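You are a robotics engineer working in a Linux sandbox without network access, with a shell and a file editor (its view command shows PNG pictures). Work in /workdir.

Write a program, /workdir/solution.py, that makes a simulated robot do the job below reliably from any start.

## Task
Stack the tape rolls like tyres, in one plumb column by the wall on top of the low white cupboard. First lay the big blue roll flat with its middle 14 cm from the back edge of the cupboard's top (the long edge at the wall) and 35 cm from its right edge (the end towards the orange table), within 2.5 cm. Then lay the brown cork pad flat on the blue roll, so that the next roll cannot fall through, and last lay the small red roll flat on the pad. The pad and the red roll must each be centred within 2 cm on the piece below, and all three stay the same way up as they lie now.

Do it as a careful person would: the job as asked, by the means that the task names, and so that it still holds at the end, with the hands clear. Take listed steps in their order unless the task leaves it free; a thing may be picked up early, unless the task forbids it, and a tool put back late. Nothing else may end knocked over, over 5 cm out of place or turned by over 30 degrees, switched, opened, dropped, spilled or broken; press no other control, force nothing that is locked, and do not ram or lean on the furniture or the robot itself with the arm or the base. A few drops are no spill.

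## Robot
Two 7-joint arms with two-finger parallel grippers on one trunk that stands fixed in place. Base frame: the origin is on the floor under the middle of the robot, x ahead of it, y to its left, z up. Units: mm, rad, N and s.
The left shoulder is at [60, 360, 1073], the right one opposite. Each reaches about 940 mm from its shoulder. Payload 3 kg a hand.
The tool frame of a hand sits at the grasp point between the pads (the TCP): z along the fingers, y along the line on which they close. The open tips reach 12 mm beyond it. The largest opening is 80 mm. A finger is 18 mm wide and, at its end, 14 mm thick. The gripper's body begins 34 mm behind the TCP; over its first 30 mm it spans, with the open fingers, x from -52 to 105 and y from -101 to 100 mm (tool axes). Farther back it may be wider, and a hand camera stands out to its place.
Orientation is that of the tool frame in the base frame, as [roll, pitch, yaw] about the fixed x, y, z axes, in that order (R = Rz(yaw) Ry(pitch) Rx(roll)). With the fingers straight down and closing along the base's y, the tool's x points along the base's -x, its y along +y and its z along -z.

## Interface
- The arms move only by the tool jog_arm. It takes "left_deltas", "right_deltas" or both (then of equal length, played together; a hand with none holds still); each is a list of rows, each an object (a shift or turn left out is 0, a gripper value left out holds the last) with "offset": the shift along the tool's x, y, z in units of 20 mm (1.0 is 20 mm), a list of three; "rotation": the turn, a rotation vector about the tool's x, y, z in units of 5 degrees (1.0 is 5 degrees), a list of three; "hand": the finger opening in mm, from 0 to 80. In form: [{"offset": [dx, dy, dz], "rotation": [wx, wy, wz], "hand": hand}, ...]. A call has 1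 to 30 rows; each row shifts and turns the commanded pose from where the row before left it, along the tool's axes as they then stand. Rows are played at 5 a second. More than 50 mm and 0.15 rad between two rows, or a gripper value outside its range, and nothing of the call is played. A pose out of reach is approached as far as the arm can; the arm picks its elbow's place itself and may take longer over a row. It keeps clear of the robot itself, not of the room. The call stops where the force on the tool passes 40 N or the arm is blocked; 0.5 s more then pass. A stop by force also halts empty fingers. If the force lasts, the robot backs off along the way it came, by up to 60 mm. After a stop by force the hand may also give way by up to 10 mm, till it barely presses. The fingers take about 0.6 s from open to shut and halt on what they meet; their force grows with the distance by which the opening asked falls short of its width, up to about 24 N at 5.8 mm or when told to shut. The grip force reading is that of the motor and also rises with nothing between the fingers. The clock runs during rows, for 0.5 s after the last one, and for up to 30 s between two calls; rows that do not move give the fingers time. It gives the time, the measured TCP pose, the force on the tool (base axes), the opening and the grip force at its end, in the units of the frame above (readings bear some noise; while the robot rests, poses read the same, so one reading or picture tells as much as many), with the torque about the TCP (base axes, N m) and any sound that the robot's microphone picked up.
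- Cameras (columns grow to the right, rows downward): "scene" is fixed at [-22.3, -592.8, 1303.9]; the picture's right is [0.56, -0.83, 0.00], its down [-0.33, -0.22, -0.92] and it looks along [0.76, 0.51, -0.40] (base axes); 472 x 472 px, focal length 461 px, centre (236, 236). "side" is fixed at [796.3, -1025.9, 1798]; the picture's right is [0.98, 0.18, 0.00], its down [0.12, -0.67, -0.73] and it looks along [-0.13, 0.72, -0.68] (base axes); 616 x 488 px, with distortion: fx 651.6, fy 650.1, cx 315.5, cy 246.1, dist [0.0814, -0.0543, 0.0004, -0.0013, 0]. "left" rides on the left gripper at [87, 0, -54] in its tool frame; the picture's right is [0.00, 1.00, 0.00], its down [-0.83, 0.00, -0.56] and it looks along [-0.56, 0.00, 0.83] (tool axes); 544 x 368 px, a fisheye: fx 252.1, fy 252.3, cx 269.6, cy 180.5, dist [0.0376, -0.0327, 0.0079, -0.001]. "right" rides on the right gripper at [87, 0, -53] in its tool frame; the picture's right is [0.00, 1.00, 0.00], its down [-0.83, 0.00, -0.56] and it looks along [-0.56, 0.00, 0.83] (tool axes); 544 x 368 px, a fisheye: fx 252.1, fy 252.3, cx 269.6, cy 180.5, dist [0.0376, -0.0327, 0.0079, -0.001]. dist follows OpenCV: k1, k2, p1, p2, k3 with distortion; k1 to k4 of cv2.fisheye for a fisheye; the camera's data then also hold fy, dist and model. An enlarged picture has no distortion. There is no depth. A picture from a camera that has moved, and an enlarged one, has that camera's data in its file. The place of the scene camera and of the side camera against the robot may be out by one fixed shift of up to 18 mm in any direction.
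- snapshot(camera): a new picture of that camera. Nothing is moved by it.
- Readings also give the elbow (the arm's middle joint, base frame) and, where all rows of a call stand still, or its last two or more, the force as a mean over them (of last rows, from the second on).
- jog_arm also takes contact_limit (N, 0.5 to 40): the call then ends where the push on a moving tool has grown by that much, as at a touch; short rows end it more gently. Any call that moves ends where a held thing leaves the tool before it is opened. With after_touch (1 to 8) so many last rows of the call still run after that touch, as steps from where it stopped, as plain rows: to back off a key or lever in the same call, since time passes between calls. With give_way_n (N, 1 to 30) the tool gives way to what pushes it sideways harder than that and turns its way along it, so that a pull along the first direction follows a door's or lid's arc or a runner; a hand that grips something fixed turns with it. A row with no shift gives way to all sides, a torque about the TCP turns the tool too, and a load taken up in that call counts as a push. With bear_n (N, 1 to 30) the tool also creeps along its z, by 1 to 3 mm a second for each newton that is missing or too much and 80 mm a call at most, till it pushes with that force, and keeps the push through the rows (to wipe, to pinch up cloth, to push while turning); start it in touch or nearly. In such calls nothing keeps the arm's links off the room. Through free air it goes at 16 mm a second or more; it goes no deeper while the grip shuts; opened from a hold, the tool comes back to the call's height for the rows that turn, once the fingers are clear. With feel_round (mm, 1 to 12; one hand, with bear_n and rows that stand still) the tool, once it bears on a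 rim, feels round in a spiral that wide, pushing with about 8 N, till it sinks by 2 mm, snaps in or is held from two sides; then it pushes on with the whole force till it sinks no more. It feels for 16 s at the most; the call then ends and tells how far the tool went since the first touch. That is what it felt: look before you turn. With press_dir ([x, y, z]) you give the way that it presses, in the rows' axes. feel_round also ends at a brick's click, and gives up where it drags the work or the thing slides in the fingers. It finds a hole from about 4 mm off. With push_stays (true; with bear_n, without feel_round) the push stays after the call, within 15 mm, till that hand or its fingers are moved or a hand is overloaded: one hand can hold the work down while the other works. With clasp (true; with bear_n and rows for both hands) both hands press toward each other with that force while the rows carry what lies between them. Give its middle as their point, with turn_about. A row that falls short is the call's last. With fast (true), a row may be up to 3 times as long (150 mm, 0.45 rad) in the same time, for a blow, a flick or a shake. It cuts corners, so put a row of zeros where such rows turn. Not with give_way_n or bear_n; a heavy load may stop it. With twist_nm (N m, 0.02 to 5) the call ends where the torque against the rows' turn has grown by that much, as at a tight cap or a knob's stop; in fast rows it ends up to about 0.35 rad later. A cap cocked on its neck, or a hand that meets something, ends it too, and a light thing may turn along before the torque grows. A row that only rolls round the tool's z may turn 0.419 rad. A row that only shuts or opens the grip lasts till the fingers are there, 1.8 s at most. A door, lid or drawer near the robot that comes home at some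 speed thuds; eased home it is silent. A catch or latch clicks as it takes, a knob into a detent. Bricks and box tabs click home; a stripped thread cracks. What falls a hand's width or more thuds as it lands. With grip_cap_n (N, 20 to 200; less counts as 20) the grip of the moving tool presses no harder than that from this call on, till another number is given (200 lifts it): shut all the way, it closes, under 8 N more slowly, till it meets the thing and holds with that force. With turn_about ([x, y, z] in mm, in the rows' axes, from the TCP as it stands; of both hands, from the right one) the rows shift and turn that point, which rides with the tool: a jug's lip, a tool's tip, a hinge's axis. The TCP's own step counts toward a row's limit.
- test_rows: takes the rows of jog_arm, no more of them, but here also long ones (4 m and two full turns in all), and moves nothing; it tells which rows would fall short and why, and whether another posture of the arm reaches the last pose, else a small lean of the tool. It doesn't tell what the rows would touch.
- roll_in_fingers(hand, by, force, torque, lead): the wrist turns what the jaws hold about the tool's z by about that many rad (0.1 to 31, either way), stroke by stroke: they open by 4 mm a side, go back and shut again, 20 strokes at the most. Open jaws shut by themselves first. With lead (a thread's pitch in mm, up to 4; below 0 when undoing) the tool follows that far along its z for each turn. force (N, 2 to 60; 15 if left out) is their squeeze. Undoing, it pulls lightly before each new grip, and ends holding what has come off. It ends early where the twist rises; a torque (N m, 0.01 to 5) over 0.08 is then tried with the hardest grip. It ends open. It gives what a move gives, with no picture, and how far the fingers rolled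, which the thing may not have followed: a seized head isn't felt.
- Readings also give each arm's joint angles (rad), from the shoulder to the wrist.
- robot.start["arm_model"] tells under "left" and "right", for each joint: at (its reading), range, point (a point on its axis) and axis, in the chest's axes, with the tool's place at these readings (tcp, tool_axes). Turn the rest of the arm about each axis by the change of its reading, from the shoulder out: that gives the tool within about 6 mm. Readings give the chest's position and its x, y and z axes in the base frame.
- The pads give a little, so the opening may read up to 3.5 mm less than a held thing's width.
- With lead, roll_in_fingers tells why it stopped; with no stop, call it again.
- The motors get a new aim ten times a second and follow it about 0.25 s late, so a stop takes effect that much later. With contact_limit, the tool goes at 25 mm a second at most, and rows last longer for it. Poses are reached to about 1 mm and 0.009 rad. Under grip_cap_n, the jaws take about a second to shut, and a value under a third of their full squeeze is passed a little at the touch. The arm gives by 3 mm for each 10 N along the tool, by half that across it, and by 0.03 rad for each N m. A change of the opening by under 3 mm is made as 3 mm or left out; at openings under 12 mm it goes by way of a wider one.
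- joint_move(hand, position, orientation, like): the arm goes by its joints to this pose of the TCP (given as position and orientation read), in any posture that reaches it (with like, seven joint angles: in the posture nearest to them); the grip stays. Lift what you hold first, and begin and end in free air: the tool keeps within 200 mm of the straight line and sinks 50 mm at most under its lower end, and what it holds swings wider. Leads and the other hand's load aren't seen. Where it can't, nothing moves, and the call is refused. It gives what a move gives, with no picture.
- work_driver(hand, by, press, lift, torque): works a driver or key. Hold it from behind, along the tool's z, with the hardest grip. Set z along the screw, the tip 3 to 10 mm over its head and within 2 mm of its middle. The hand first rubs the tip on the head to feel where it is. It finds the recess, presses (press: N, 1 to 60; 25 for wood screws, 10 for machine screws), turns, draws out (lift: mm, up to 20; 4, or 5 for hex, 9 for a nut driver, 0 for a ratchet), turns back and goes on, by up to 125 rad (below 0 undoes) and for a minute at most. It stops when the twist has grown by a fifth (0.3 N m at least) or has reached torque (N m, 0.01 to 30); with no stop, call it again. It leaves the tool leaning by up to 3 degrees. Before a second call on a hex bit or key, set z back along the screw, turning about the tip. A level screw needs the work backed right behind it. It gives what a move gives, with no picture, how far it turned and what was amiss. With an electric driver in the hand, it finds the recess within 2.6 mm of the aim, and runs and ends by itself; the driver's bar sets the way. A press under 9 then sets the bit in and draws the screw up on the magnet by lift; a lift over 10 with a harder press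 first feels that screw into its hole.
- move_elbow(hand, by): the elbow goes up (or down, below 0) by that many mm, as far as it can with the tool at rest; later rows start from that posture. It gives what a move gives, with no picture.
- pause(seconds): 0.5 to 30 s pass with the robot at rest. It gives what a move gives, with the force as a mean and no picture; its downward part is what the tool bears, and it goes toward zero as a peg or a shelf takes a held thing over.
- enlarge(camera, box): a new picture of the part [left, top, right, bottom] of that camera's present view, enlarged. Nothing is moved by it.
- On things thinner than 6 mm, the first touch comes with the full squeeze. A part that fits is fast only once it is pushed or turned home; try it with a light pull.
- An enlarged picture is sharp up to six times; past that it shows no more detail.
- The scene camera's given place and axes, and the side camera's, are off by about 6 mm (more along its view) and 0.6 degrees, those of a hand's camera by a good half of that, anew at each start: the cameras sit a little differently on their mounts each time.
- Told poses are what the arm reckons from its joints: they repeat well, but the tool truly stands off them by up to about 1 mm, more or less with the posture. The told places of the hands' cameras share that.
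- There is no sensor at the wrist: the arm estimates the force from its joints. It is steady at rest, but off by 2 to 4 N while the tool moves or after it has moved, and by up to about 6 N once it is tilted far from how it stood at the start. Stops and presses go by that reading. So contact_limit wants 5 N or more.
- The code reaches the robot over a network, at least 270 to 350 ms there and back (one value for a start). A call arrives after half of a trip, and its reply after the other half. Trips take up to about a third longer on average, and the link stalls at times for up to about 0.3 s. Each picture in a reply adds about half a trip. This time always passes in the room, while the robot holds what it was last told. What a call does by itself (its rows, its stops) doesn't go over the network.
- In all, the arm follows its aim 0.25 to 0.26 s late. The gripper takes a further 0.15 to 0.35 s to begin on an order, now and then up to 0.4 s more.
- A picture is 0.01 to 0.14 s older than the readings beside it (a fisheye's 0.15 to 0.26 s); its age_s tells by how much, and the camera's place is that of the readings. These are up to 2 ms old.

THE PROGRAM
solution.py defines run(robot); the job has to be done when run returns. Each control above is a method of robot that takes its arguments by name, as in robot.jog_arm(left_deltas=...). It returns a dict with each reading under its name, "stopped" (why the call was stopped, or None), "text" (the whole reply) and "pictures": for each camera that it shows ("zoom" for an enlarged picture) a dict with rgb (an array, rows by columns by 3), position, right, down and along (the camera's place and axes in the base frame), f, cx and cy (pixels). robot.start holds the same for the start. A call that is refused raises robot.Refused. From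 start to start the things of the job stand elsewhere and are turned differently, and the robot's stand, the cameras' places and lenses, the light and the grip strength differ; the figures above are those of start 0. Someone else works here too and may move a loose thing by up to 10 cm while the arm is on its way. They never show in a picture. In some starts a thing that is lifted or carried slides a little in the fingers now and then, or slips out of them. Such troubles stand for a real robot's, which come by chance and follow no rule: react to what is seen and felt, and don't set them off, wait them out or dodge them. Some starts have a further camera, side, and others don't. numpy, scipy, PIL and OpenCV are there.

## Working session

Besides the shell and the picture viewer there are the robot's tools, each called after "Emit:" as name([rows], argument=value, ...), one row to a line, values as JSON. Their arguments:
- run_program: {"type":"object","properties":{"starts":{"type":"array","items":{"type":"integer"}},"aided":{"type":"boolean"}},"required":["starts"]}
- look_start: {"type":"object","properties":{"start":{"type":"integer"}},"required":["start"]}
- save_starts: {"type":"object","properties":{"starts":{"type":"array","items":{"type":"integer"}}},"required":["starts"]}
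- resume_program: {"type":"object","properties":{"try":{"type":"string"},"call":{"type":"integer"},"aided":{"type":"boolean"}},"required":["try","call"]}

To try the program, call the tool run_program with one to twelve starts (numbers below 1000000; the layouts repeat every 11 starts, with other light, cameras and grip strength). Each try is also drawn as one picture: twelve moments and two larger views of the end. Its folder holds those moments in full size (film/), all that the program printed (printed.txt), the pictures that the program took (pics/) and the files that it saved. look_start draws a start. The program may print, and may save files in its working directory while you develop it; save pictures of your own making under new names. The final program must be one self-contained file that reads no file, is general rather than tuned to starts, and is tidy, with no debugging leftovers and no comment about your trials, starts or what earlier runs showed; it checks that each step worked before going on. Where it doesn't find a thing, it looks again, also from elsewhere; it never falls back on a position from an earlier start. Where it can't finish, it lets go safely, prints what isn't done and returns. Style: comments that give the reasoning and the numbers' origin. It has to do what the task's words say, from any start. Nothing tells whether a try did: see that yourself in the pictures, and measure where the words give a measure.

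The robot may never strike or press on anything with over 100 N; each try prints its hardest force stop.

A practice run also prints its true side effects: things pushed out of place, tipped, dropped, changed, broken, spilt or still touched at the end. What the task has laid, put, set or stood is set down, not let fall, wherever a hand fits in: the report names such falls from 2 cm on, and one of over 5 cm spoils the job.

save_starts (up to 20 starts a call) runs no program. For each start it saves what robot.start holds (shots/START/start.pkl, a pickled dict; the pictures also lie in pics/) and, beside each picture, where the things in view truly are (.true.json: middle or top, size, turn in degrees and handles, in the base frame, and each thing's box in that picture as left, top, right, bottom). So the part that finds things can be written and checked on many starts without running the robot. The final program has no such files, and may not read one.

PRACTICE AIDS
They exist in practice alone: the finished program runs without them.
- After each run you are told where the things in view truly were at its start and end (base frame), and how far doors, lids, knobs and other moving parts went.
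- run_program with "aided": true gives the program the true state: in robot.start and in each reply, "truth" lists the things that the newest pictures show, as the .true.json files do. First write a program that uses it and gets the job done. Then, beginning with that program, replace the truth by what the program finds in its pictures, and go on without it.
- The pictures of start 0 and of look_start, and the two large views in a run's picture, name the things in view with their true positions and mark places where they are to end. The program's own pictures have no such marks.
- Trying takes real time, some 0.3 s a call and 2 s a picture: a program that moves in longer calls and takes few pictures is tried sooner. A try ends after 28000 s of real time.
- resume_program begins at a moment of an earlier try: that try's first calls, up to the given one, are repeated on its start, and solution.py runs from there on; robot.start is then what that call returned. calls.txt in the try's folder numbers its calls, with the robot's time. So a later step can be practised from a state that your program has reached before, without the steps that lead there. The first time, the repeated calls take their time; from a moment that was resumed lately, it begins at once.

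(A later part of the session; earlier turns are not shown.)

View /workdir/dev/m_scene.png

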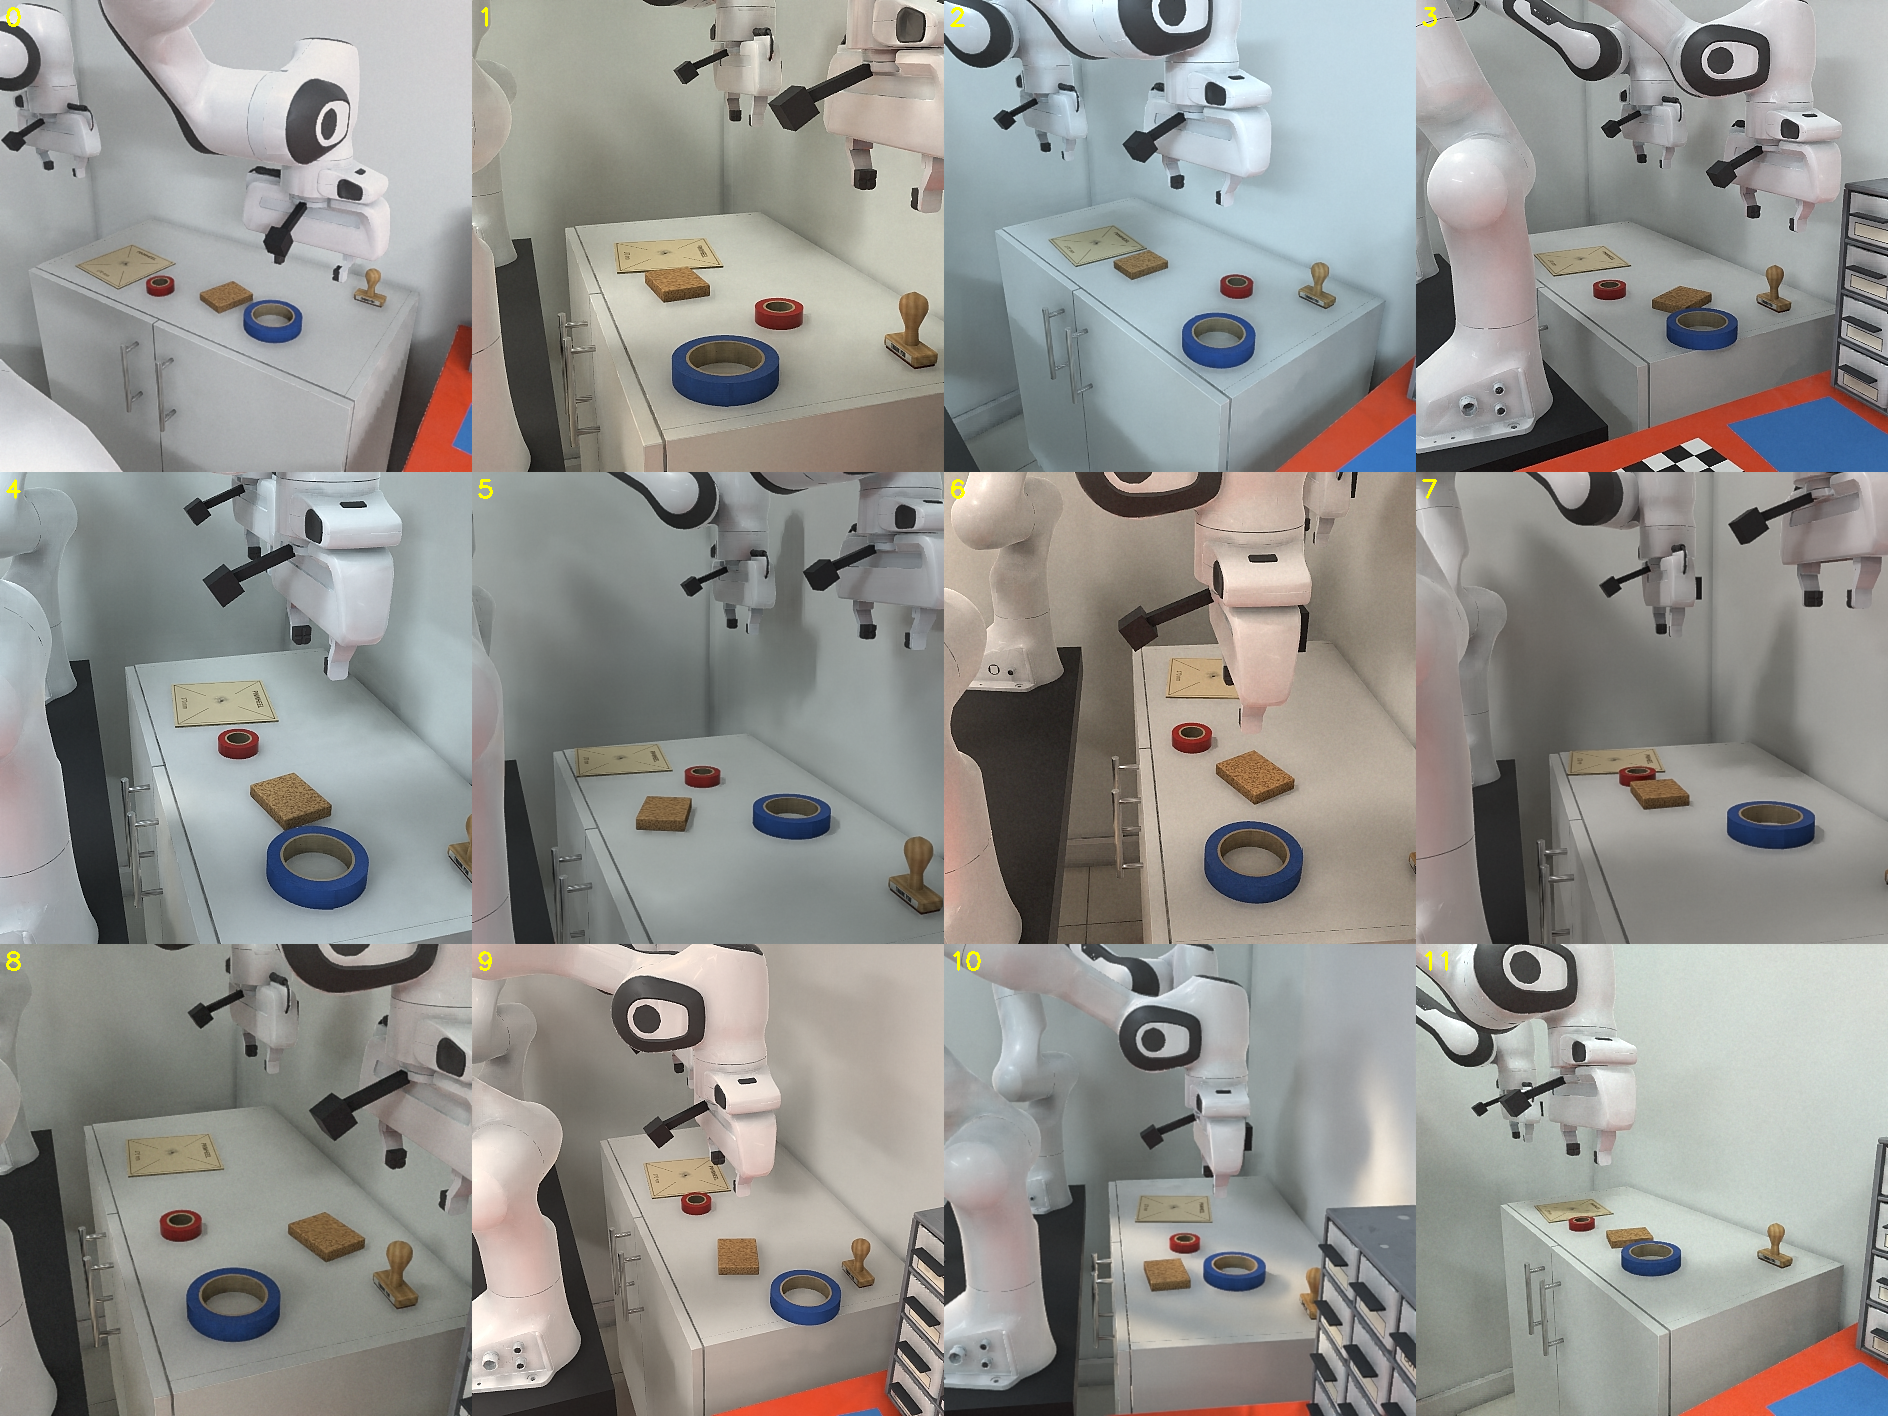

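View /workdir/dev/m_right.png

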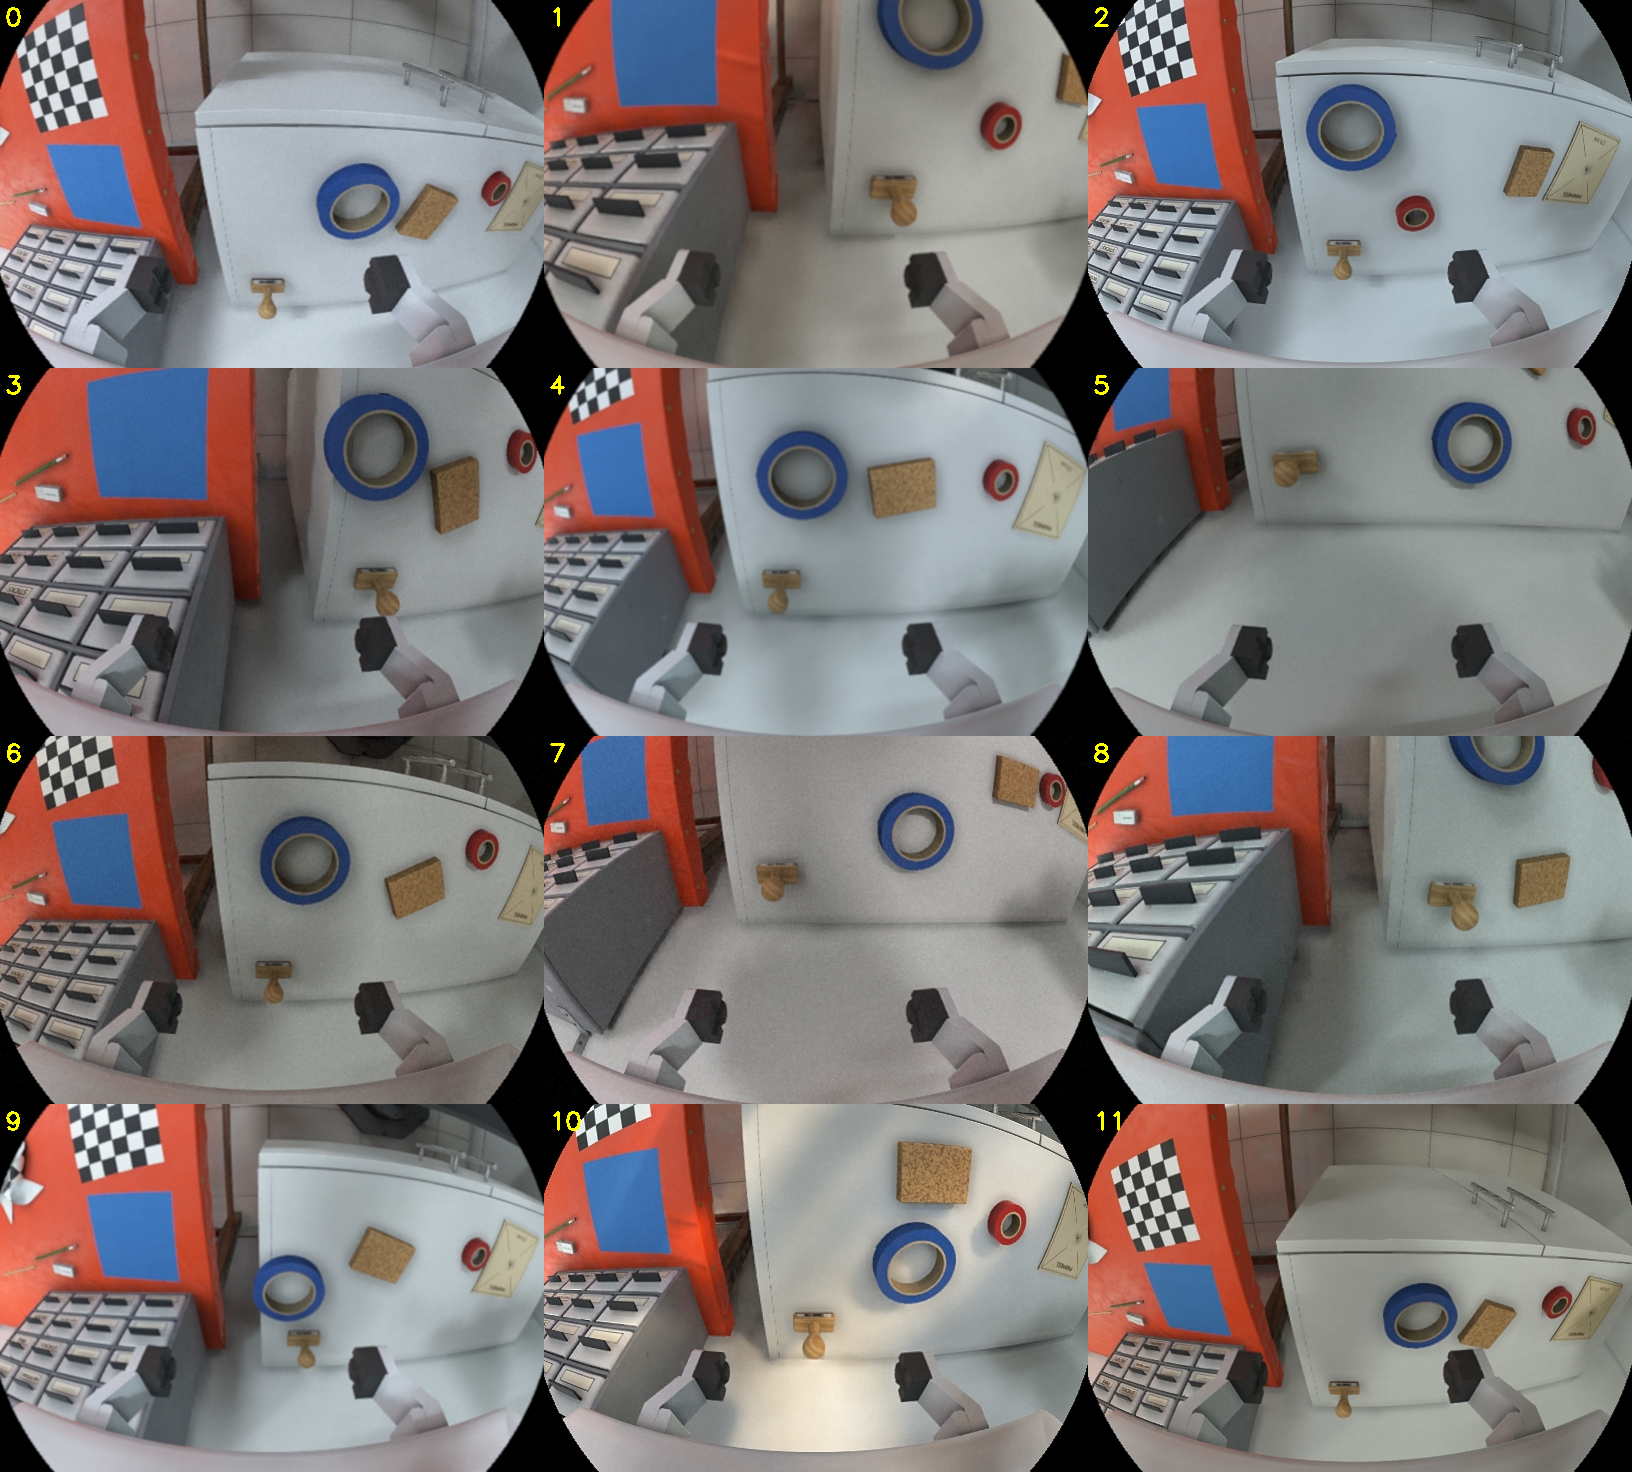

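```bash
cd /workdir; cat > dev/mount.py <<'E'
import pickle,numpy as np
from scipy.spatial.transform import Rotation as Ro
np.set_printoptions(precision=4,suppress=True,linewidth=200)
for s in range(20):
    d=pickle.load(open(f'shots/{s}/start.pkl','rb'))
    for h in ('right','left'):
        p=d['pictures'][h]; R=Ro.from_euler('xyz',d[h+'_orientation']).as_matrix(); t=np.array(d[h+'_position'])
        print(s,h,R.T@(p['position']-t),R.T@p['along'],R.T@p['right'],p['f'],p['fy'],p['cx'],p['cy'],p['dist'],p['rgb'].shape)
    p=d['pictures']['scene'];print('   scene',p['f'],p['rgb'].shape)
E
python3 dev/mount.py
python3 - <<'E'
import pickle,cv2,numpy as np
ims=[]
for s in [0,1,4,5,7,10]:
    d=pickle.load(open(f'/workdir/shots/{s}/start.pkl','rb'))
    im=d['pictures']['left']['rgb'][220:368,60:490]
    ims.append(cv2.resize(im,None,fx=2,fy=2,interpolation=cv2.INTER_CUBIC))
cv2.imwrite('/workdir/dev/fing.png',np.vstack([np.hstack(ims[i:i+2]) for i in (0,2,4)])[...,::-1])
E
```

```text
0 right [ 86.6066   1.4367 -53.6247] [-0.5641 -0.0008  0.8258] [-0.0006  1.      0.0006] 252.1 252.3 269.6 180.5 [ 0.0376 -0.0327  0.0079 -0.001 ] (368, 544, 3)
0 left [ 86.3999   0.2825 -52.7998] [-0.5631 -0.0005  0.8265] [0.0003 1.     0.0007] 252.1 252.3 269.6 180.5 [ 0.0376 -0.0327  0.0079 -0.001 ] (368, 544, 3)
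   scene 461.1 (472, 472, 3)
1 right [ 86.9064   1.0732 -53.4259] [-0.563  -0.0001  0.8265] [-0.0005  1.     -0.0004] 252.1 252.3 269.6 180.5 [ 0.0376 -0.0327  0.0079 -0.001 ] (368, 544, 3)
1 left [ 86.7      0.0702 -53.1   ] [-0.5618  0.0006  0.8273] [ 0.0005  1.     -0.0005] 252.1 252.3 269.6 180.5 [ 0.0376 -0.0327  0.0079 -0.001 ] (368, 544, 3)
   scene 648.4 (472, 472, 3)
2 right [ 86.0995  -1.2669 -53.6993] [-0.5624  0.0004  0.8268] [-0.0004  1.     -0.0009] 252.1 252.3 269.6 180.5 [ 0.0376 -0.0327  0.0079 -0.001 ] (368, 544, 3)
2 left [ 86.7052  -0.1202 -52.5268] [-0.5633  0.0002  0.8263] [-0.0001  1.     -0.0003] 252.1 252.3 269.6 180.5 [ 0.0376 -0.0327  0.0079 -0.001 ] (368, 544, 3)
   scene 480.1 (472, 472, 3)
3 right [ 85.5989  -0.7044 -53.9004] [-0.5614 -0.0012  0.8275] [-0.0004  1.      0.0011] 252.1 252.3 269.6 180.5 [ 0.0376 -0.0327  0.0079 -0.001 ] (368, 544, 3)
3 left [ 86.4935  -0.3798 -52.8733] [-0.5602 -0.0001  0.8283] [0.0003 1.     0.0002] 252.1 252.3 269.6 180.5 [ 0.0376 -0.0327  0.0079 -0.001 ] (368, 544, 3)
   scene 648.4 (472, 472, 3)
4 right [ 88.0066  -0.4717 -53.5238] [-0.5627  0.0005  0.8267] [0.0014 1.     0.0003] 252.1 252.3 269.6 180.5 [ 0.0376 -0.0327  0.0079 -0.001 ] (368, 544, 3)
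4 left [ 86.7002   0.3702 -52.8999] [-0.5623 -0.0005  0.8269] [0.0015 1.     0.0017] 252.1 252.3 269.6 180.5 [ 0.0376 -0.0327  0.0079 -0.001 ] (368, 544, 3)
   scene 648.4 (472, 472, 3)
5 right [ 86.1006  -1.0271 -53.7004] [-0.5627  0.0002  0.8266] [-0.0002  1.     -0.0004] 252.1 252.3 269.6 180.5 [ 0.0376 -0.0327  0.0079 -0.001 ] (368, 544, 3)
5 left [ 87.0999  -0.3667 -52.5998] [-0.5636  0.0011  0.826 ] [ 0.0006  1.     -0.001 ] 252.1 252.3 269.6 180.5 [ 0.0376 -0.0327  0.0079 -0.001 ] (368, 544, 3)
   scene 648.4 (472, 472, 3)
6 right [ 85.7005  -0.7808 -53.2995] [-0.5629 -0.0001  0.8265] [0.0004 1.     0.0004] 252.1 252.3 269.6 180.5 [ 0.0376 -0.0327  0.0079 -0.001 ] (368, 544, 3)
6 left [ 86.6945  -0.2698 -52.9731] [-0.5614 -0.0001  0.8275] [0.0007 1.     0.0006] 252.1 252.3 269.6 180.5 [ 0.0376 -0.0327  0.0079 -0.001 ] (368, 544, 3)
   scene 648.4 (472, 472, 3)
7 right [ 87.2997  -0.8574 -53.6997] [-0.5628  0.0003  0.8266] [ 0.      1.     -0.0003] 252.1 252.3 269.6 180.5 [ 0.0376 -0.0327  0.0079 -0.001 ] (368, 544, 3)
7 left [ 87.3     -0.0829 -52.6   ] [-0.5627 -0.0002  0.8267] [0.0001 1.     0.0001] 252.1 252.3 269.6 180.5 [ 0.0376 -0.0327  0.0079 -0.001 ] (368, 544, 3)
   scene 648.4 (472, 472, 3)
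8 right [ 86.3996   0.7359 -53.1989] [-0.5613 -0.0003  0.8276] [-0.0003  1.      0.0002] 252.1 252.3 269.6 180.5 [ 0.0376 -0.0327  0.0079 -0.001 ] (368, 544, 3)
8 left [ 86.0999   0.1824 -52.9999] [-0.5618 -0.0007  0.8273] [0.0001 1.     0.0009] 252.1 252.3 269.6 180.5 [ 0.0376 -0.0327  0.0079 -0.001 ] (368, 544, 3)
   scene 621.0 (472, 472, 3)
9 right [ 87.486   -0.4461 -53.8497] [-0.5615 -0.0004  0.8276] [-0.0007  1.      0.    ] 252.1 252.3 269.6 180.5 [ 0.0376 -0.0327  0.0079 -0.001 ] (368, 544, 3)
9 left [ 86.9      0.0798 -52.9   ] [-0.5621 -0.0009  0.8271] [-0.001   1.      0.0003] 252.1 252.3 269.6 180.5 [ 0.0376 -0.0327  0.0079 -0.001 ] (368, 544, 3)
   scene 648.4 (472, 472, 3)
10 right [ 86.3958   0.2166 -52.073 ] [-0.5615  0.0019  0.8275] [ 0.001   1.     -0.0016] 252.1 252.3 269.6 180.5 [ 0.0376 -0.0327  0.0079 -0.001 ] (368, 544, 3)
10 left [ 86.5997   0.1532 -53.2003] [-0.5624  0.0016  0.8269] [ 0.0004  1.     -0.0018] 252.1 252.3 269.6 180.5 [ 0.0376 -0.0327  0.0079 -0.001 ] (368, 544, 3)
   scene 648.4 (472, 472, 3)
11 right [ 85.9993   1.1293 -53.2005] [-0.5632 -0.0001  0.8263] [-0.0011  1.     -0.0007] 252.1 252.3 269.6 180.5 [ 0.0376 -0.0327  0.0079 -0.001 ] (368, 544, 3)
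11 left [ 86.5999  -0.2201 -52.7001] [-0.5629  0.0005  0.8264] [0.0016 1.     0.0004] 252.1 252.3 269.6 180.5 [ 0.0376 -0.0327  0.0079 -0.001 ] (368, 544, 3)
   scene 427.4 (472, 472, 3)
12 right [ 87.1006  -1.3864 -53.7994] [-0.5628  0.0006  0.8266] [-0.0012  1.     -0.0015] 252.1 252.3 269.6 180.5 [ 0.0376 -0.0327  0.0079 -0.001 ] (368, 544, 3)
12 left [ 86.7001  -0.1962 -53.0999] [-0.5616  0.0006  0.8274] [-0.0008  1.     -0.0011] 252.1 252.3 269.6 180.5 [ 0.0376 -0.0327  0.0079 -0.001 ] (368, 544, 3)
   scene 648.4 (472, 472, 3)
13 right [ 87.4069  -1.2574 -53.6248] [-0.5638  0.0015  0.826 ] [ 0.0019  1.     -0.0005] 252.1 252.3 269.6 180.5 [ 0.0376 -0.0327  0.0079 -0.001 ] (368, 544, 3)
13 left [ 87.    -0.03 -52.9 ] [-0.5633  0.0008  0.8263] [0.0018 1.     0.0003] 252.1 252.3 269.6 180.5 [ 0.0376 -0.0327  0.0079 -0.001 ] (368, 544, 3)
   scene 476.8 (472, 472, 3)
14 right [ 87.9     -0.0797 -53.7   ] [-0.5627 -0.0006  0.8266] [-0.0014  1.     -0.0003] 252.1 252.3 269.6 180.5 [ 0.0376 -0.0327  0.0079 -0.001 ] (368, 544, 3)
14 left [ 86.4052   0.316  -52.7274] [-0.5633 -0.0005  0.8263] [-0.002   1.     -0.0008] 252.1 252.3 269.6 180.5 [ 0.0376 -0.0327  0.0079 -0.001 ] (368, 544, 3)
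   scene 648.4 (472, 472, 3)
15 right [ 85.4001  -0.2872 -53.8999] [-0.5608  0.      0.828 ] [-0.0007  1.     -0.0006] 252.1 252.3 269.6 180.5 [ 0.0376 -0.0327  0.0079 -0.001 ] (368, 544, 3)
15 left [ 86.3998  -0.3826 -52.8998] [-0.5615  0.      0.8275] [-0.0004  1.     -0.0003] 252.1 252.3 269.6 180.5 [ 0.0376 -0.0327  0.0079 -0.001 ] (368, 544, 3)
   scene 648.4 (472, 472, 3)
16 right [ 85.8005  -0.7272 -53.8003] [-0.5627 -0.0009  0.8267] [-0.0004  1.      0.0007] 252.1 252.3 269.6 180.5 [ 0.0376 -0.0327  0.0079 -0.001 ] (368, 544, 3)
16 left [ 86.6999  -0.304  -52.8002] [-0.5636 -0.0005  0.8261] [0.0001 1.     0.0006] 252.1 252.3 269.6 180.5 [ 0.0376 -0.0327  0.0079 -0.001 ] (368, 544, 3)
   scene 648.4 (472, 472, 3)
17 right [ 87.4915   0.4292 -53.6758] [-0.562  -0.001   0.8271] [-0.0012  1.      0.0005] 252.1 252.3 269.6 180.5 [ 0.0376 -0.0327  0.0079 -0.001 ] (368, 544, 3)
17 left [ 86.7      0.1037 -53.3001] [-0.563   0.0001  0.8265] [-0.0009  1.     -0.0006] 252.1 252.3 269.6 180.5 [ 0.0376 -0.0327  0.0079 -0.001 ] (368, 544, 3)
   scene 648.4 (472, 472, 3)
18 right [ 88.      -0.0678 -53.9   ] [-0.5624  0.0012  0.8269] [ 0.0015  1.     -0.0005] 252.1 252.3 269.6 180.5 [ 0.0376 -0.0327  0.0079 -0.001 ] (368, 544, 3)
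18 left [ 86.7001   0.1702 -52.8999] [-0.5631  0.0006  0.8264] [0.0023 1.     0.0008] 252.1 252.3 269.6 180.5 [ 0.0376 -0.0327  0.0079 -0.001 ] (368, 544, 3)
   scene 507.9 (472, 472, 3)
19 right [ 85.208    0.4972 -53.8294] [-0.5618 -0.001   0.8274] [0.0006 1.     0.0017] 252.1 252.3 269.6 180.5 [ 0.0376 -0.0327  0.0079 -0.001 ] (368, 544, 3)
19 left [ 86.6001  -0.1272 -52.7001] [-0.5624 -0.0011  0.8269] [0.     1.     0.0014] 252.1 252.3 269.6 180.5 [ 0.0376 -0.0327  0.0079 -0.001 ] (368, 544, 3)
   scene 648.4 (472, 472, 3)
```

View /workdir/dev/fing.png

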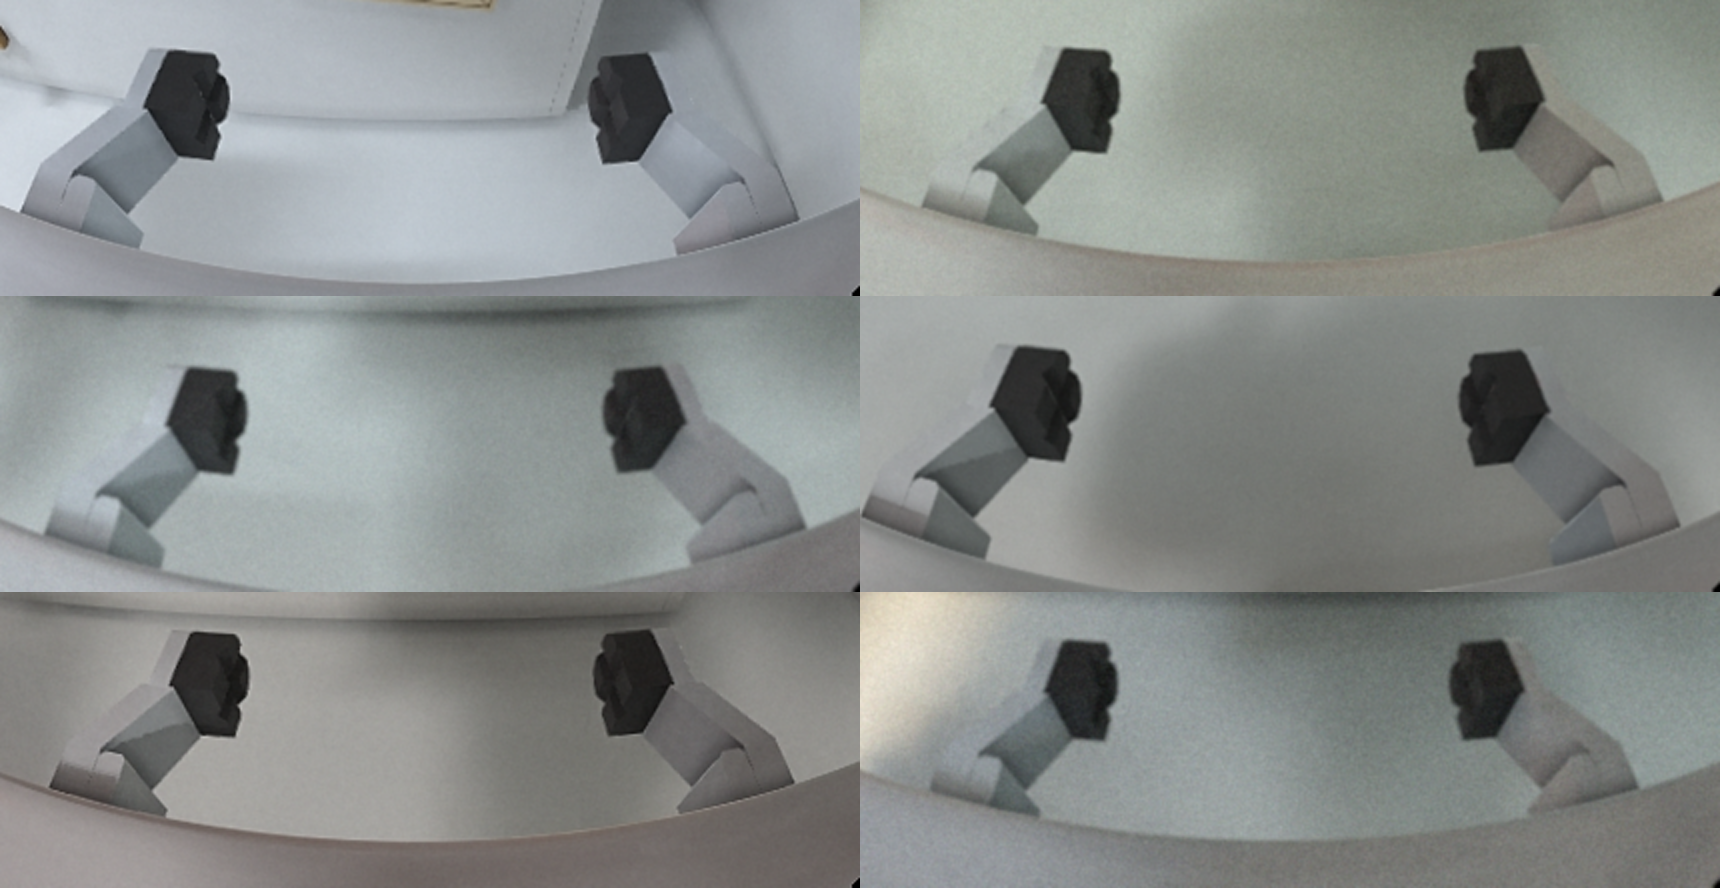

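```bash
cd /workdir; cat > solution.py <<'E'
import numpy as np, pickle, time
from scipy.spatial.transform import Rotation as Ro
DOWN=np.diag([-1.,1.,-1.])
def Rz(a): return Ro.from_euler('z',a).as_matrix()
def Ry(a): return Ro.from_euler('y',a).as_matrix()
class B:
    def __init__(s,robot):
        s.r=robot; s.last=robot.start; s.log=[('start',robot.start)]; s.truth={}; s.note(robot.start)
    def note(s,r):
        for t in r.get('truth',[]) or []: s.truth[t['name']]=t
    def call(s,name,**k):
        r=getattr(s.r,name)(**k); s.log.append((name,r)); s.note(r)
        if 'right_position' in r: s.last=r
        return r
    def pose(s,h): return np.array(s.last[h+'_position']),Ro.from_euler('xyz',s.last[h+'_orientation']).as_matrix()
    def rows(s,h,p,R,step=40,hand=None):
        p0,R0=s.pose(h); rv=Ro.from_matrix(R0.T@R).as_rotvec()
        n=int(max(1,np.ceil(np.linalg.norm(p-p0)/step),np.ceil(np.linalg.norm(rv)/0.13)))
        rows=[]
        for k in range(n):
            Rk=R0@Ro.from_rotvec(rv*k/n).as_matrix()
            row={'offset':(Rk.T@(p-p0)/n/20).tolist(),'rotation':(np.degrees(rv)/n/5).tolist()}
            if hand is not None: row['hand']=hand
            rows.append(row)
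        return rows
    def move(s,h,p,R,step=40,hand=None,**k):
        p=np.array(p,float)
        r=s.call('jog_arm',**{h+'_deltas':s.rows(h,p,R,step,hand)},**k)
        p1,R1=s.pose(h)
        print('move',h,p.round(1),'err',(p1-p).round(1),Ro.from_matrix(R.T@R1).as_rotvec().round(4),'stop',r['stopped'],'F',r[h+'_ft_force'],'w',r[h+'_grip_width'],r[h+'_gripper_force'],'t',r['clock'],list(r['pictures']),r[h+'_joint angles'])
        return r
def run(robot):
    b=B(robot)
    print(type(robot.start['truth']), robot.start['truth'])
    top=np.array(b.truth['cupboard top']['top'])
    pl,Rl=b.pose('left')
    r=b.move('left',[350,380,1200],DOWN)
    print(r['text']); print([k for k in r])
    r=b.move('right',[top[0]-150,top[1]-250,1200],DOWN)
    r=b.call('snapshot',camera='right'); print(r['text']); print([k for k in r])
    r=b.call('enlarge',camera='right',box=[150,150,350,300]); print(r['text']); print({k:(v if k!='rgb' else v.shape) for k,v in r['pictures']['zoom'].items()})
    r=b.move('right',[top[0]-150,top[1]-250,1200],Ry(0.4)@DOWN); b.call('snapshot',camera='right')
    r=b.move('right',[top[0]-100,top[1],1200],Ry(0.2)@DOWN); b.call('snapshot',camera='right')
    r=b.move('right',[top[0]+30,top[1]-300,1000],DOWN); b.call('snapshot',camera='right')
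    for name,dz in (('masking tape',0),('cork pad',0),('insulating tape',0)):
        t=b.truth[name]; c=np.array(t['centre'])
        yaw=0
        if name=='cork pad': yaw=(np.radians(t['yaw'])+np.pi/2)%np.pi-np.pi/2
        R=Rz(yaw)@DOWN
        for z in (980,900,860):
            b.move('right',[c[0],c[1],z],R); b.call('snapshot',camera='right')
        print(name,t,b.truth[name])
        b.move('right',[c[0],c[1],950],R)
    goal=top+[58,-50,80]
    rows=b.rows('right',goal,DOWN)
    r=b.call('test_rows',right_deltas=rows); print(r['text']); print({k:v for k,v in r.items() if k not in ('text',)})
    b.move('right',goal,DOWN); b.call('snapshot',camera='right')
    b.move('right',goal,DOWN)
    pickle.dump(b.log,open('log.pkl','wb'))
E
```

```text
(no output)
```

Emit:
run_program(starts=[0], aided=true)

```text
start 0: the program ran to its end; ended at 43 s after 35 calls; force stops 0; side effects: none; picture: runs/002_start0/film.png
truly, at the start (base frame, mm): masking tape middle [651.0, -256.0, 812.0], turned 92.0 degrees; cupboard top top [748.0, -60.0, 800.0], turned -90.0 degrees; cork pad middle [679.0, -129.0, 809.0], turned 161.0 degrees; insulating tape middle [634.0, 15.0, 809.0], turned -59.0 degrees; square plywood template middle [675.0, 164.0, 802.0], turned -97.0 degrees; rubber stamp middle [848.0, -380.0, 839.0], turned -90.0 degrees; chequered paper square middle [455.0, -695.0, 760.0], its own corners [[364.0, -616.0, 761.0], [376.0, -786.0, 760.0], [546.0, -774.0, 760.0], [534.0, -604.0, 760.0]], 100% lying open; top left parts cabinet drawer middle [851.0, -644.0, 1008.0], slid to 0.0 (shut 0.0, open 125.0); blue paper square middle [660.0, -690.0, 760.0], its own corners [[583.0, -598.0, 760.0], [568.0, -767.0, 761.0],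 [737.0, -782.0, 761.0], [752.0, -613.0, 760.0]], 100% lying open; second left parts cabinet drawer middle [851.0, -644.0, 935.0], slid to 0.0 (shut 0.0, open 125.0)
truly, at the end (base frame, mm): masking tape middle [651.0, -256.0, 812.0], turned 92.0 degrees; cupboard top top [748.0, -60.0, 800.0], turned -90.0 degrees; cork pad middle [679.0, -129.0, 809.0], turned 161.0 degrees; insulating tape middle [634.0, 15.0, 809.0], turned -59.0 degrees; rubber stamp middle [848.0, -380.0, 839.0], turned -90.0 degrees; square plywood template middle [675.0, 164.0, 802.0], turned -97.0 degrees
truly, parts that move: top left parts cabinet drawer slides from 0 (shut) to 125 (open) mm: 0 at the start, 0 to 0 on the way, 0 at the end; second left parts cabinet drawer slides from 0 (shut) to 125 (open) mm: 0 at the start, 0 to 0 on the way, 0 at the end; third left parts cabinet drawer slides from 0 (shut) to 125 (open) mm: 0 at the start, 0 to 0 on the way, 0 at the end; bottom left parts cabinet drawer slides from 0 (shut) to 125 (open) mm: 0 at the start, 0 to 0 on the way, 0 at the end; top second parts cabinet drawer slides from 0 (shut) to 125 (open) mm: 0 at the start, 0 to 0 on the way, 0 at the end; second second parts cabinet drawer slides from 0 (shut) to 125 (open) mm: 0 at the start, 0 to 0 on the way, 0 at the end; third second parts cabinet drawer slides from 0 (shut) to 125 (open) mm: 0 at the start, 0 to 0 on the way, 0 at the end; bottom second parts cabinet drawer slides from 0 (shut) to 125 (open) mm: 0 at the start, 0 to 0 on the way, 0 at the end
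'yaw': 161.0, 'tilt': 0, 'foot_top_z': [800.0, 818.0]} {'name': 'cork pad', 'centre': [679.0, -129.0, 809.0], 'size': [90.0, 70.0, 18.0], 'yaw': 161.0, 'tilt': 0, 'foot_top_z': [800.0, 818.0]}
move right [ 679. -129.  950.] err [ 0.1  0.4 -0.6] [ 0.0026  0.002  -0.011 ] stop None F [1.9, -0.9, -1.6] w 79.9 0.1 t 30.4 [] [0.264, 0.466, 0.106, 1.742, -0.061, 0.937, 0.717]
move right [634.  15. 980.] err [ 1.2  0.5 -0.1] [0.0066 0.     0.0086] stop None F [0.2, -1.2, -1.6] w 79.9 0.0 t 32.1 [] [0.412, 0.518, 0.202, 1.585, -0.12, 1.054, 0.658]
move right [634.  15. 900.] err [0.1 0.8 0.4] [ 0.0004 -0.003   0.0016] stop None F [-0.1, -0.1, -0.4] w 79.9 0.0 t 34.0 [] [0.421, 0.614, 0.188, 1.648, -0.141, 0.89, 0.665]
move right [634.  15. 860.] err [-0.7 -0.4 -0.3] [-0.0066  0.003  -0.0086] stop None F [-0.9, 0.8, -1.3] w 79.9 0.1 t 35.9 [] [0.419, 0.679, 0.183, 1.655, -0.148, 0.82, 0.654]
insulating tape {'name': 'insulating tape', 'centre': [634.0, 15.0, 809.0], 'size': [62.0, 62.0, 19.0], 'yaw': -59.0, 'tilt': 0, 'foot_top_z': [800.0, 819.0]} {'name': 'insulating tape', 'centre': [634.0, 15.0, 809.0], 'size': [62.0, 62.0, 19.0], 'yaw': -59.0, 'tilt': 0, 'foot_top_z': [800.0, 819.0]}
move right [634.  15. 950.] err [ 0.3  0.3 -1. ] [ 0.0016 -0.002   0.0004] stop None F [0.6, 0.9, -3.1] w 79.9 0.1 t 38.0 [] [0.417, 0.546, 0.195, 1.623, -0.124, 0.983, 0.653]
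every row is in reach
{'stopped': None, 'every row is in reach': '', 'truth': [{'name': 'masking tape', 'centre': [651.0, -256.0, 812.0], 'size': [112.0, 112.0, 25.0], 'yaw': 92.0, 'tilt': 0, 'foot_top_z': [800.0, 825.0]}, {'name': 'cupboard top', 'top': [748.0, -60.0, 800.0], 'size': [790.0, 390.0], 'yaw': -90.0}, {'name': 'cork pad', 'centre': [679.0, -129.0, 809.0], 'size': [90.0, 70.0, 18.0], 'yaw': 161.0, 'tilt': 0, 'foot_top_z': [800.0, 818.0]}, {'name': 'insulating tape', 'centre': [634.0, 15.0, 809.0], 'size': [62.0, 62.0, 19.0], 'yaw': -59.0, 'tilt': 0, 'foot_top_z': [800.0, 819.0]}, {'name': 'square plywood template', 'centre': [675.0, 164.0, 802.0], 'size': [170.0, 170.0, 4.0], 'yaw': -97.0, 'tilt': 0, 'foot_top_z': [800.0, 804.0]}], 'pictures': {}}
move right [ 806. -110.  880.] err [-0.6 -1.   1.1] [-0.0006 -0.      0.0004] stop None F [1.1, -1.1, -1.3] w 79.9 0.0 t 40.7 [] [0.241, 1.03, 0.15, 0.958, -0.14, 1.161, 0.375]
move right [ 806. -110.  880.] err [ 0.  -0.3 -0.2] [-0.0006 -0.002   0.0004] stop None F [1.2, -1.2, 0.2] w 79.9 0.0 t 42.4 [] [0.243, 1.035, 0.148, 0.951, -0.14, 1.161, 0.375]
```

```bash
cd /workdir; ls -R runs | head -80; cut -c1-330 runs/002_start0/printed.txt | tail -n +2 | head -75; cat runs/002_start0/calls.txt | cut -c1-200 | head
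```

```text
runs:
002_start0

runs/002_start0:
calls.txt
film
film.png
log.pkl
pics
printed.txt
solution.py

runs/002_start0/film:
00_0s.png
01_5s.png
02_5s.png
03_10s.png
04_17s.png
05_23s.png
06_23s.png
07_28s.png
08_34s.png
09_41s.png
10_41s.png
11_43s.png

runs/002_start0/pics:
000_left.json
000_left.png
000_right.json
000_right.png
000_scene.json
000_scene.png
000_side.json
000_side.png
003_right.json
003_right.png
004_zoom.json
004_zoom.png
007_right.json
007_right.png
009_right.json
009_right.png
012_right.json
012_right.png
015_right.json
015_right.png
017_right.json
017_right.png
019_right.json
019_right.png
023_right.json
023_right.png
025_right.json
025_right.png
028_right.json
028_right.png
031_right.json
031_right.png
034_right.json
034_right.png
036_right.json
036_right.png
041_right.json
041_right.png
move left [ 350.  380. 1200.] err [-0.3  0.1 -1. ] [ 0.0036 -0.003   0.0006] stop None F [0.6, -1.1, -0.3] w 79.9 0.0 t 2.3 [] [0.138, -0.873, -0.14, 2.478, -0.103, 1.529, 0.052]
clock: 2.3
left_position: [349.7, 380.1, 1199.0]
left_orientation: [-3.138, 0.003, 3.141]
left_ft_force: [0.6, -1.1, -0.3]
left_wrist_torque: [0.1, -0.22, -0.01]
left_grip_width: 79.9
left_gripper_force: 0.0
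left_joint angles: [0.138, -0.873, -0.14, 2.478, -0.103, 1.529, 0.052]
left_elbow: [-126.1, 397.0, 1338.9]
right_position: [522.3, -374.3, 1018.6]
right_orientation: [3.14, -0.002, -3.141]
right_ft_force: [0.6, -0.4, -1.5]
right_wrist_torque: [-0.01, 0.15, 0.01]
right_grip_width: 79.9
right_gripper_force: 0.0
right_joint angles: [-0.051, -0.188, 0.019, 2.426, 0.005, 0.906, -0.035]
right_elbow: [82.1, -359.8, 1399.0]
left joints allow a turn about the tool's z of: [4.887, -3.316]
chest position: [0.1, 0.0, 1072.9]
chest axes: [[1.0, 0.0001, -0.0002], [-0.0001, 1.0, 0.0001], [0.0002, -0.0001, 1.0]]
['stopped', 'text', 'clock', 'left_position', 'left_orientation', 'left_ft_force', 'left_wrist_torque', 'left_grip_width', 'left_gripper_force', 'left_joint angles', 'left_elbow', 'right_position', 'right_orientation', 'right_ft_force', 'right_wrist_torque', 'right_grip_width', 'right_gripper_force', 'right_joint angles', 'right
move right [ 598. -310. 1200.] err [-0.4  0.2  0.1] [0.0016 0.     0.0006] stop None F [0.2, -0.8, -2.6] w 79.9 0.0 t 4.5 [] [0.003, -0.073, 0.087, 1.822, 0.005, 1.393, 0.089]
taken
['stopped', 'text', 'taken', 'truth', 'pictures']
2.38 times; it has an f, cx and cy of its own
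{'position': array([ 510.8, -308.6, 1253.5]), 'right': array([1.2e-03, 1.0e+00, 2.0e-04]), 'down': array([ 0.8256, -0.0011,  0.5642]), 'along': array([ 5.642e-01, -5.000e-04, -8.256e-01]), 'f': 599.6, 'cx': 331.1, 'cy': 145.4, 'age_s': 0.225, 'rgb': (544, 544, 3)}
move right [ 598. -310. 1200.] err [-0.2 -0.2  0.5] [-0.0012 -0.002   0.0015] stop None F [-0.6, -1.6, -2.5] w 79.9 0.1 t 7.2 [] [0.005, 0.227, 0.086, 1.395, 0.019, 1.916, 0.098]
move right [ 648.  -60. 1200.] err [-0.1  0.1 -0.7] [ 0.0059 -0.001   0.0035] stop None F [-0.3, -1.1, -0.6] w 79.9 0.0 t 10.0 [] [0.325, 0.565, 0.208, 0.913, -0.019, 1.852, 0.508]
move right [ 778. -360. 1000.] err [ 0.6  2.3 -1.3] [-0.0066  0.007  -0.0036] stop None F [0.0, -1.7, -1.9] w 79.9 0.1 t 14.2 [] [-0.044, 0.606, 0.061, 1.382, -0.03, 1.161, 0.016]
move right [ 651. -256.  980.] err [-0.1 -0.1 -1.2] [-0.0016 -0.007  -0.0006] stop None F [0.8, -1.1, -2.0] w 79.9 0.0 t 16.9 [] [0.068, 0.253, 0.112, 1.988, -0.035, 0.895, 0.197]
move right [ 651. -256.  900.] err [ 0.8 -0.3 -0.1] [0.0036 0.001  0.0004] stop None F [0.0, -1.4, -1.0] w 79.9 0.0 t 19.4 [] [0.077, 0.382, 0.101, 2.025, -0.059, 0.738, 0.215]
move right [ 651. -256.  860.] err [-0.1  0.4  1.2] [-0.0004 -0.      0.0006] stop None F [0.2, -0.2, -0.2] w 79.9 0.0 t 21.1 [] [0.08, 0.454, 0.096, 2.032, -0.068, 0.658, 0.222]
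masking tape {'name': 'masking tape', 'centre': [651.0, -256.0, 812.0], 'size': [112.0, 112.0, 25.0], 'yaw': 92.0, 'tilt': 0, 'foot_top_z': [800.0, 825.0]} {'name': 'masking tape', 'centre': [651.0, -256.0, 812.0], 'size': [112.0, 112.0, 25.0], 'yaw': 92.0, 'tilt': 0, 'foot_top_z': [800.0, 825.0]}
move right [ 651. -256.  950.] err [ 0.  -0.7 -0.9] [-0.0016  0.002   0.0016] stop None F [2.2, -1.3, -2.1] w 79.9 0.1 t 23.1 [] [0.07, 0.297, 0.108, 2.007, -0.04, 0.84, 0.201]
move right [ 679. -129.  980.] err [-0.8  0.1 -1. ] [0.0006 0.     0.004 ] stop None F [1.0, -0.4, -3.8] w 79.9 0.0 t 24.8 [] [0.258, 0.428, 0.113, 1.723, -0.058, 0.995, 0.728]
move right [ 679. -129.  900.] err [0.5 0.1 0.4] [-0.0016  0.     -0.    ] stop None F [-0.8, -1.5, -2.4] w 79.9 0.1 t 26.7 [] [0.264, 0.538, 0.103, 1.77, -0.07, 0.838, 0.731]
move right [ 679. -129.  860.] err [-0.3 -0.4  0.7] [-0.0036  0.     -0.    ] stop None F [0.4, -1.4, -1.5] w 79.9 0.0 t 28.5 [] [0.269, 0.602, 0.096, 1.775, -0.077, 0.764, 0.735]
cork pad {'name': 'cork pad', 'centre': [679.0, -129.0, 809.0], 'size': [90.0, 70.0, 18.0], 'yaw': 161.0, 'tilt': 0, 'foot_top_z': [800.0, 818.0]} {'name': 'cork pad', 'centre': [679.0, -129.0, 809.0], 'size': [90.0, 70.0, 18.0], 'yaw': 161.0, 'tilt': 0, 'foot_top_z': [800.0, 818.0]}
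move right [ 679. -129.  950.] err [ 0.1  0.4 -0.6] [ 0.0026  0.002  -0.011 ] stop None F [1.9, -0.9, -1.6] w 79.9 0.1 t 30.4 [] [0.264, 0.466, 0.106, 1.742, -0.061, 0.937, 0.717]
move right [634.  15. 980.] err [ 1.2  0.5 -0.1] [0.0066 0.     0.0086] stop None F [0.2, -1.2, -1.6] w 79.9 0.0 t 32.1 [] [0.412, 0.518, 0.202, 1.585, -0.12, 1.054, 0.658]
move right [634.  15. 900.] err [0.1 0.8 0.4] [ 0.0004 -0.003   0.0016] stop None F [-0.1, -0.1, -0.4] w 79.9 0.0 t 34.0 [] [0.421, 0.614, 0.188, 1.648, -0.141, 0.89, 0.665]
move right [634.  15. 860.] err [-0.7 -0.4 -0.3] [-0.0066  0.003  -0.0086] stop None F [-0.9, 0.8, -1.3] w 79.9 0.1 t 35.9 [] [0.419, 0.679, 0.183, 1.655, -0.148, 0.82, 0.654]
insulating tape {'name': 'insulating tape', 'centre': [634.0, 15.0, 809.0], 'size': [62.0, 62.0, 19.0], 'yaw': -59.0, 'tilt': 0, 'foot_top_z': [800.0, 819.0]} {'name': 'insulating tape', 'centre': [634.0, 15.0, 809.0], 'size': [62.0, 62.0, 19.0], 'yaw': -59.0, 'tilt': 0, 'foot_top_z': [800.0, 819.0]}
move right [634.  15. 950.] err [ 0.3  0.3 -1. ] [ 0.0016 -0.002   0.0004] stop None F [0.6, 0.9, -3.1] w 79.9 0.1 t 38.0 [] [0.417, 0.546, 0.195, 1.623, -0.124, 0.983, 0.653]
every row is in reach
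{'stopped': None, 'every row is in reach': '', 'truth': [{'name': 'masking tape', 'centre': [651.0, -256.0, 812.0], 'size': [112.0, 112.0, 25.0], 'yaw': 92.0, 'tilt': 0, 'foot_top_z': [800.0, 825.0]}, {'name': 'cupboard top', 'top': [748.0, -60.0, 800.0], 'size': [790.0, 390.0], 'yaw': -90.0}, {'name': 'cork pad', 'centre': [679
move right [ 806. -110.  880.] err [-0.6 -1.   1.1] [-0.0006 -0.      0.0004] stop None F [1.1, -1.1, -1.3] w 79.9 0.0 t 40.7 [] [0.241, 1.03, 0.15, 0.958, -0.14, 1.161, 0.375]
move right [ 806. -110.  880.] err [ 0.  -0.3 -0.2] [-0.0006 -0.002   0.0004] stop None F [1.2, -1.2, 0.2] w 79.9 0.0 t 42.4 [] [0.243, 1.035, 0.148, 0.951, -0.14, 1.161, 0.375]
1 2.3 s jog_arm
2 4.5 s jog_arm
3 4.8 s snapshot
4 5.3 s enlarge
5 7.2 s jog_arm
6 7.6 s snapshot
7 10.0 s jog_arm
8 10.4 s snapshot
9 14.2 s jog_arm
10 14.6 s snapshot
```

```bash
cd /workdir; cat > dev/mpics.py <<'E'
import sys,glob,cv2,numpy as np,os
out=sys.argv[1]; cols=int(sys.argv[2]); fs=sys.argv[3:]
ims=[]
for f in fs:
    im=cv2.imread(f); cv2.putText(im,os.path.basename(f)[:-4],(5,20),0,0.6,(0,255,255),2); ims.append(im)
h=max(i.shape[0] for i in ims); w=max(i.shape[1] for i in ims)
rows=(len(ims)+cols-1)//cols
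M=np.zeros((rows*h,cols*w,3),np.uint8)
for k,i in enumerate(ims):
    M[k//cols*h:k//cols*h+i.shape[0],k%cols*w:k%cols*w+i.shape[1]]=i
cv2.imwrite(out,M)
E
python3 dev/mpics.py dev/m.png 3 runs/002_start0/pics/0*_right.png
```

```text
(no output)
```

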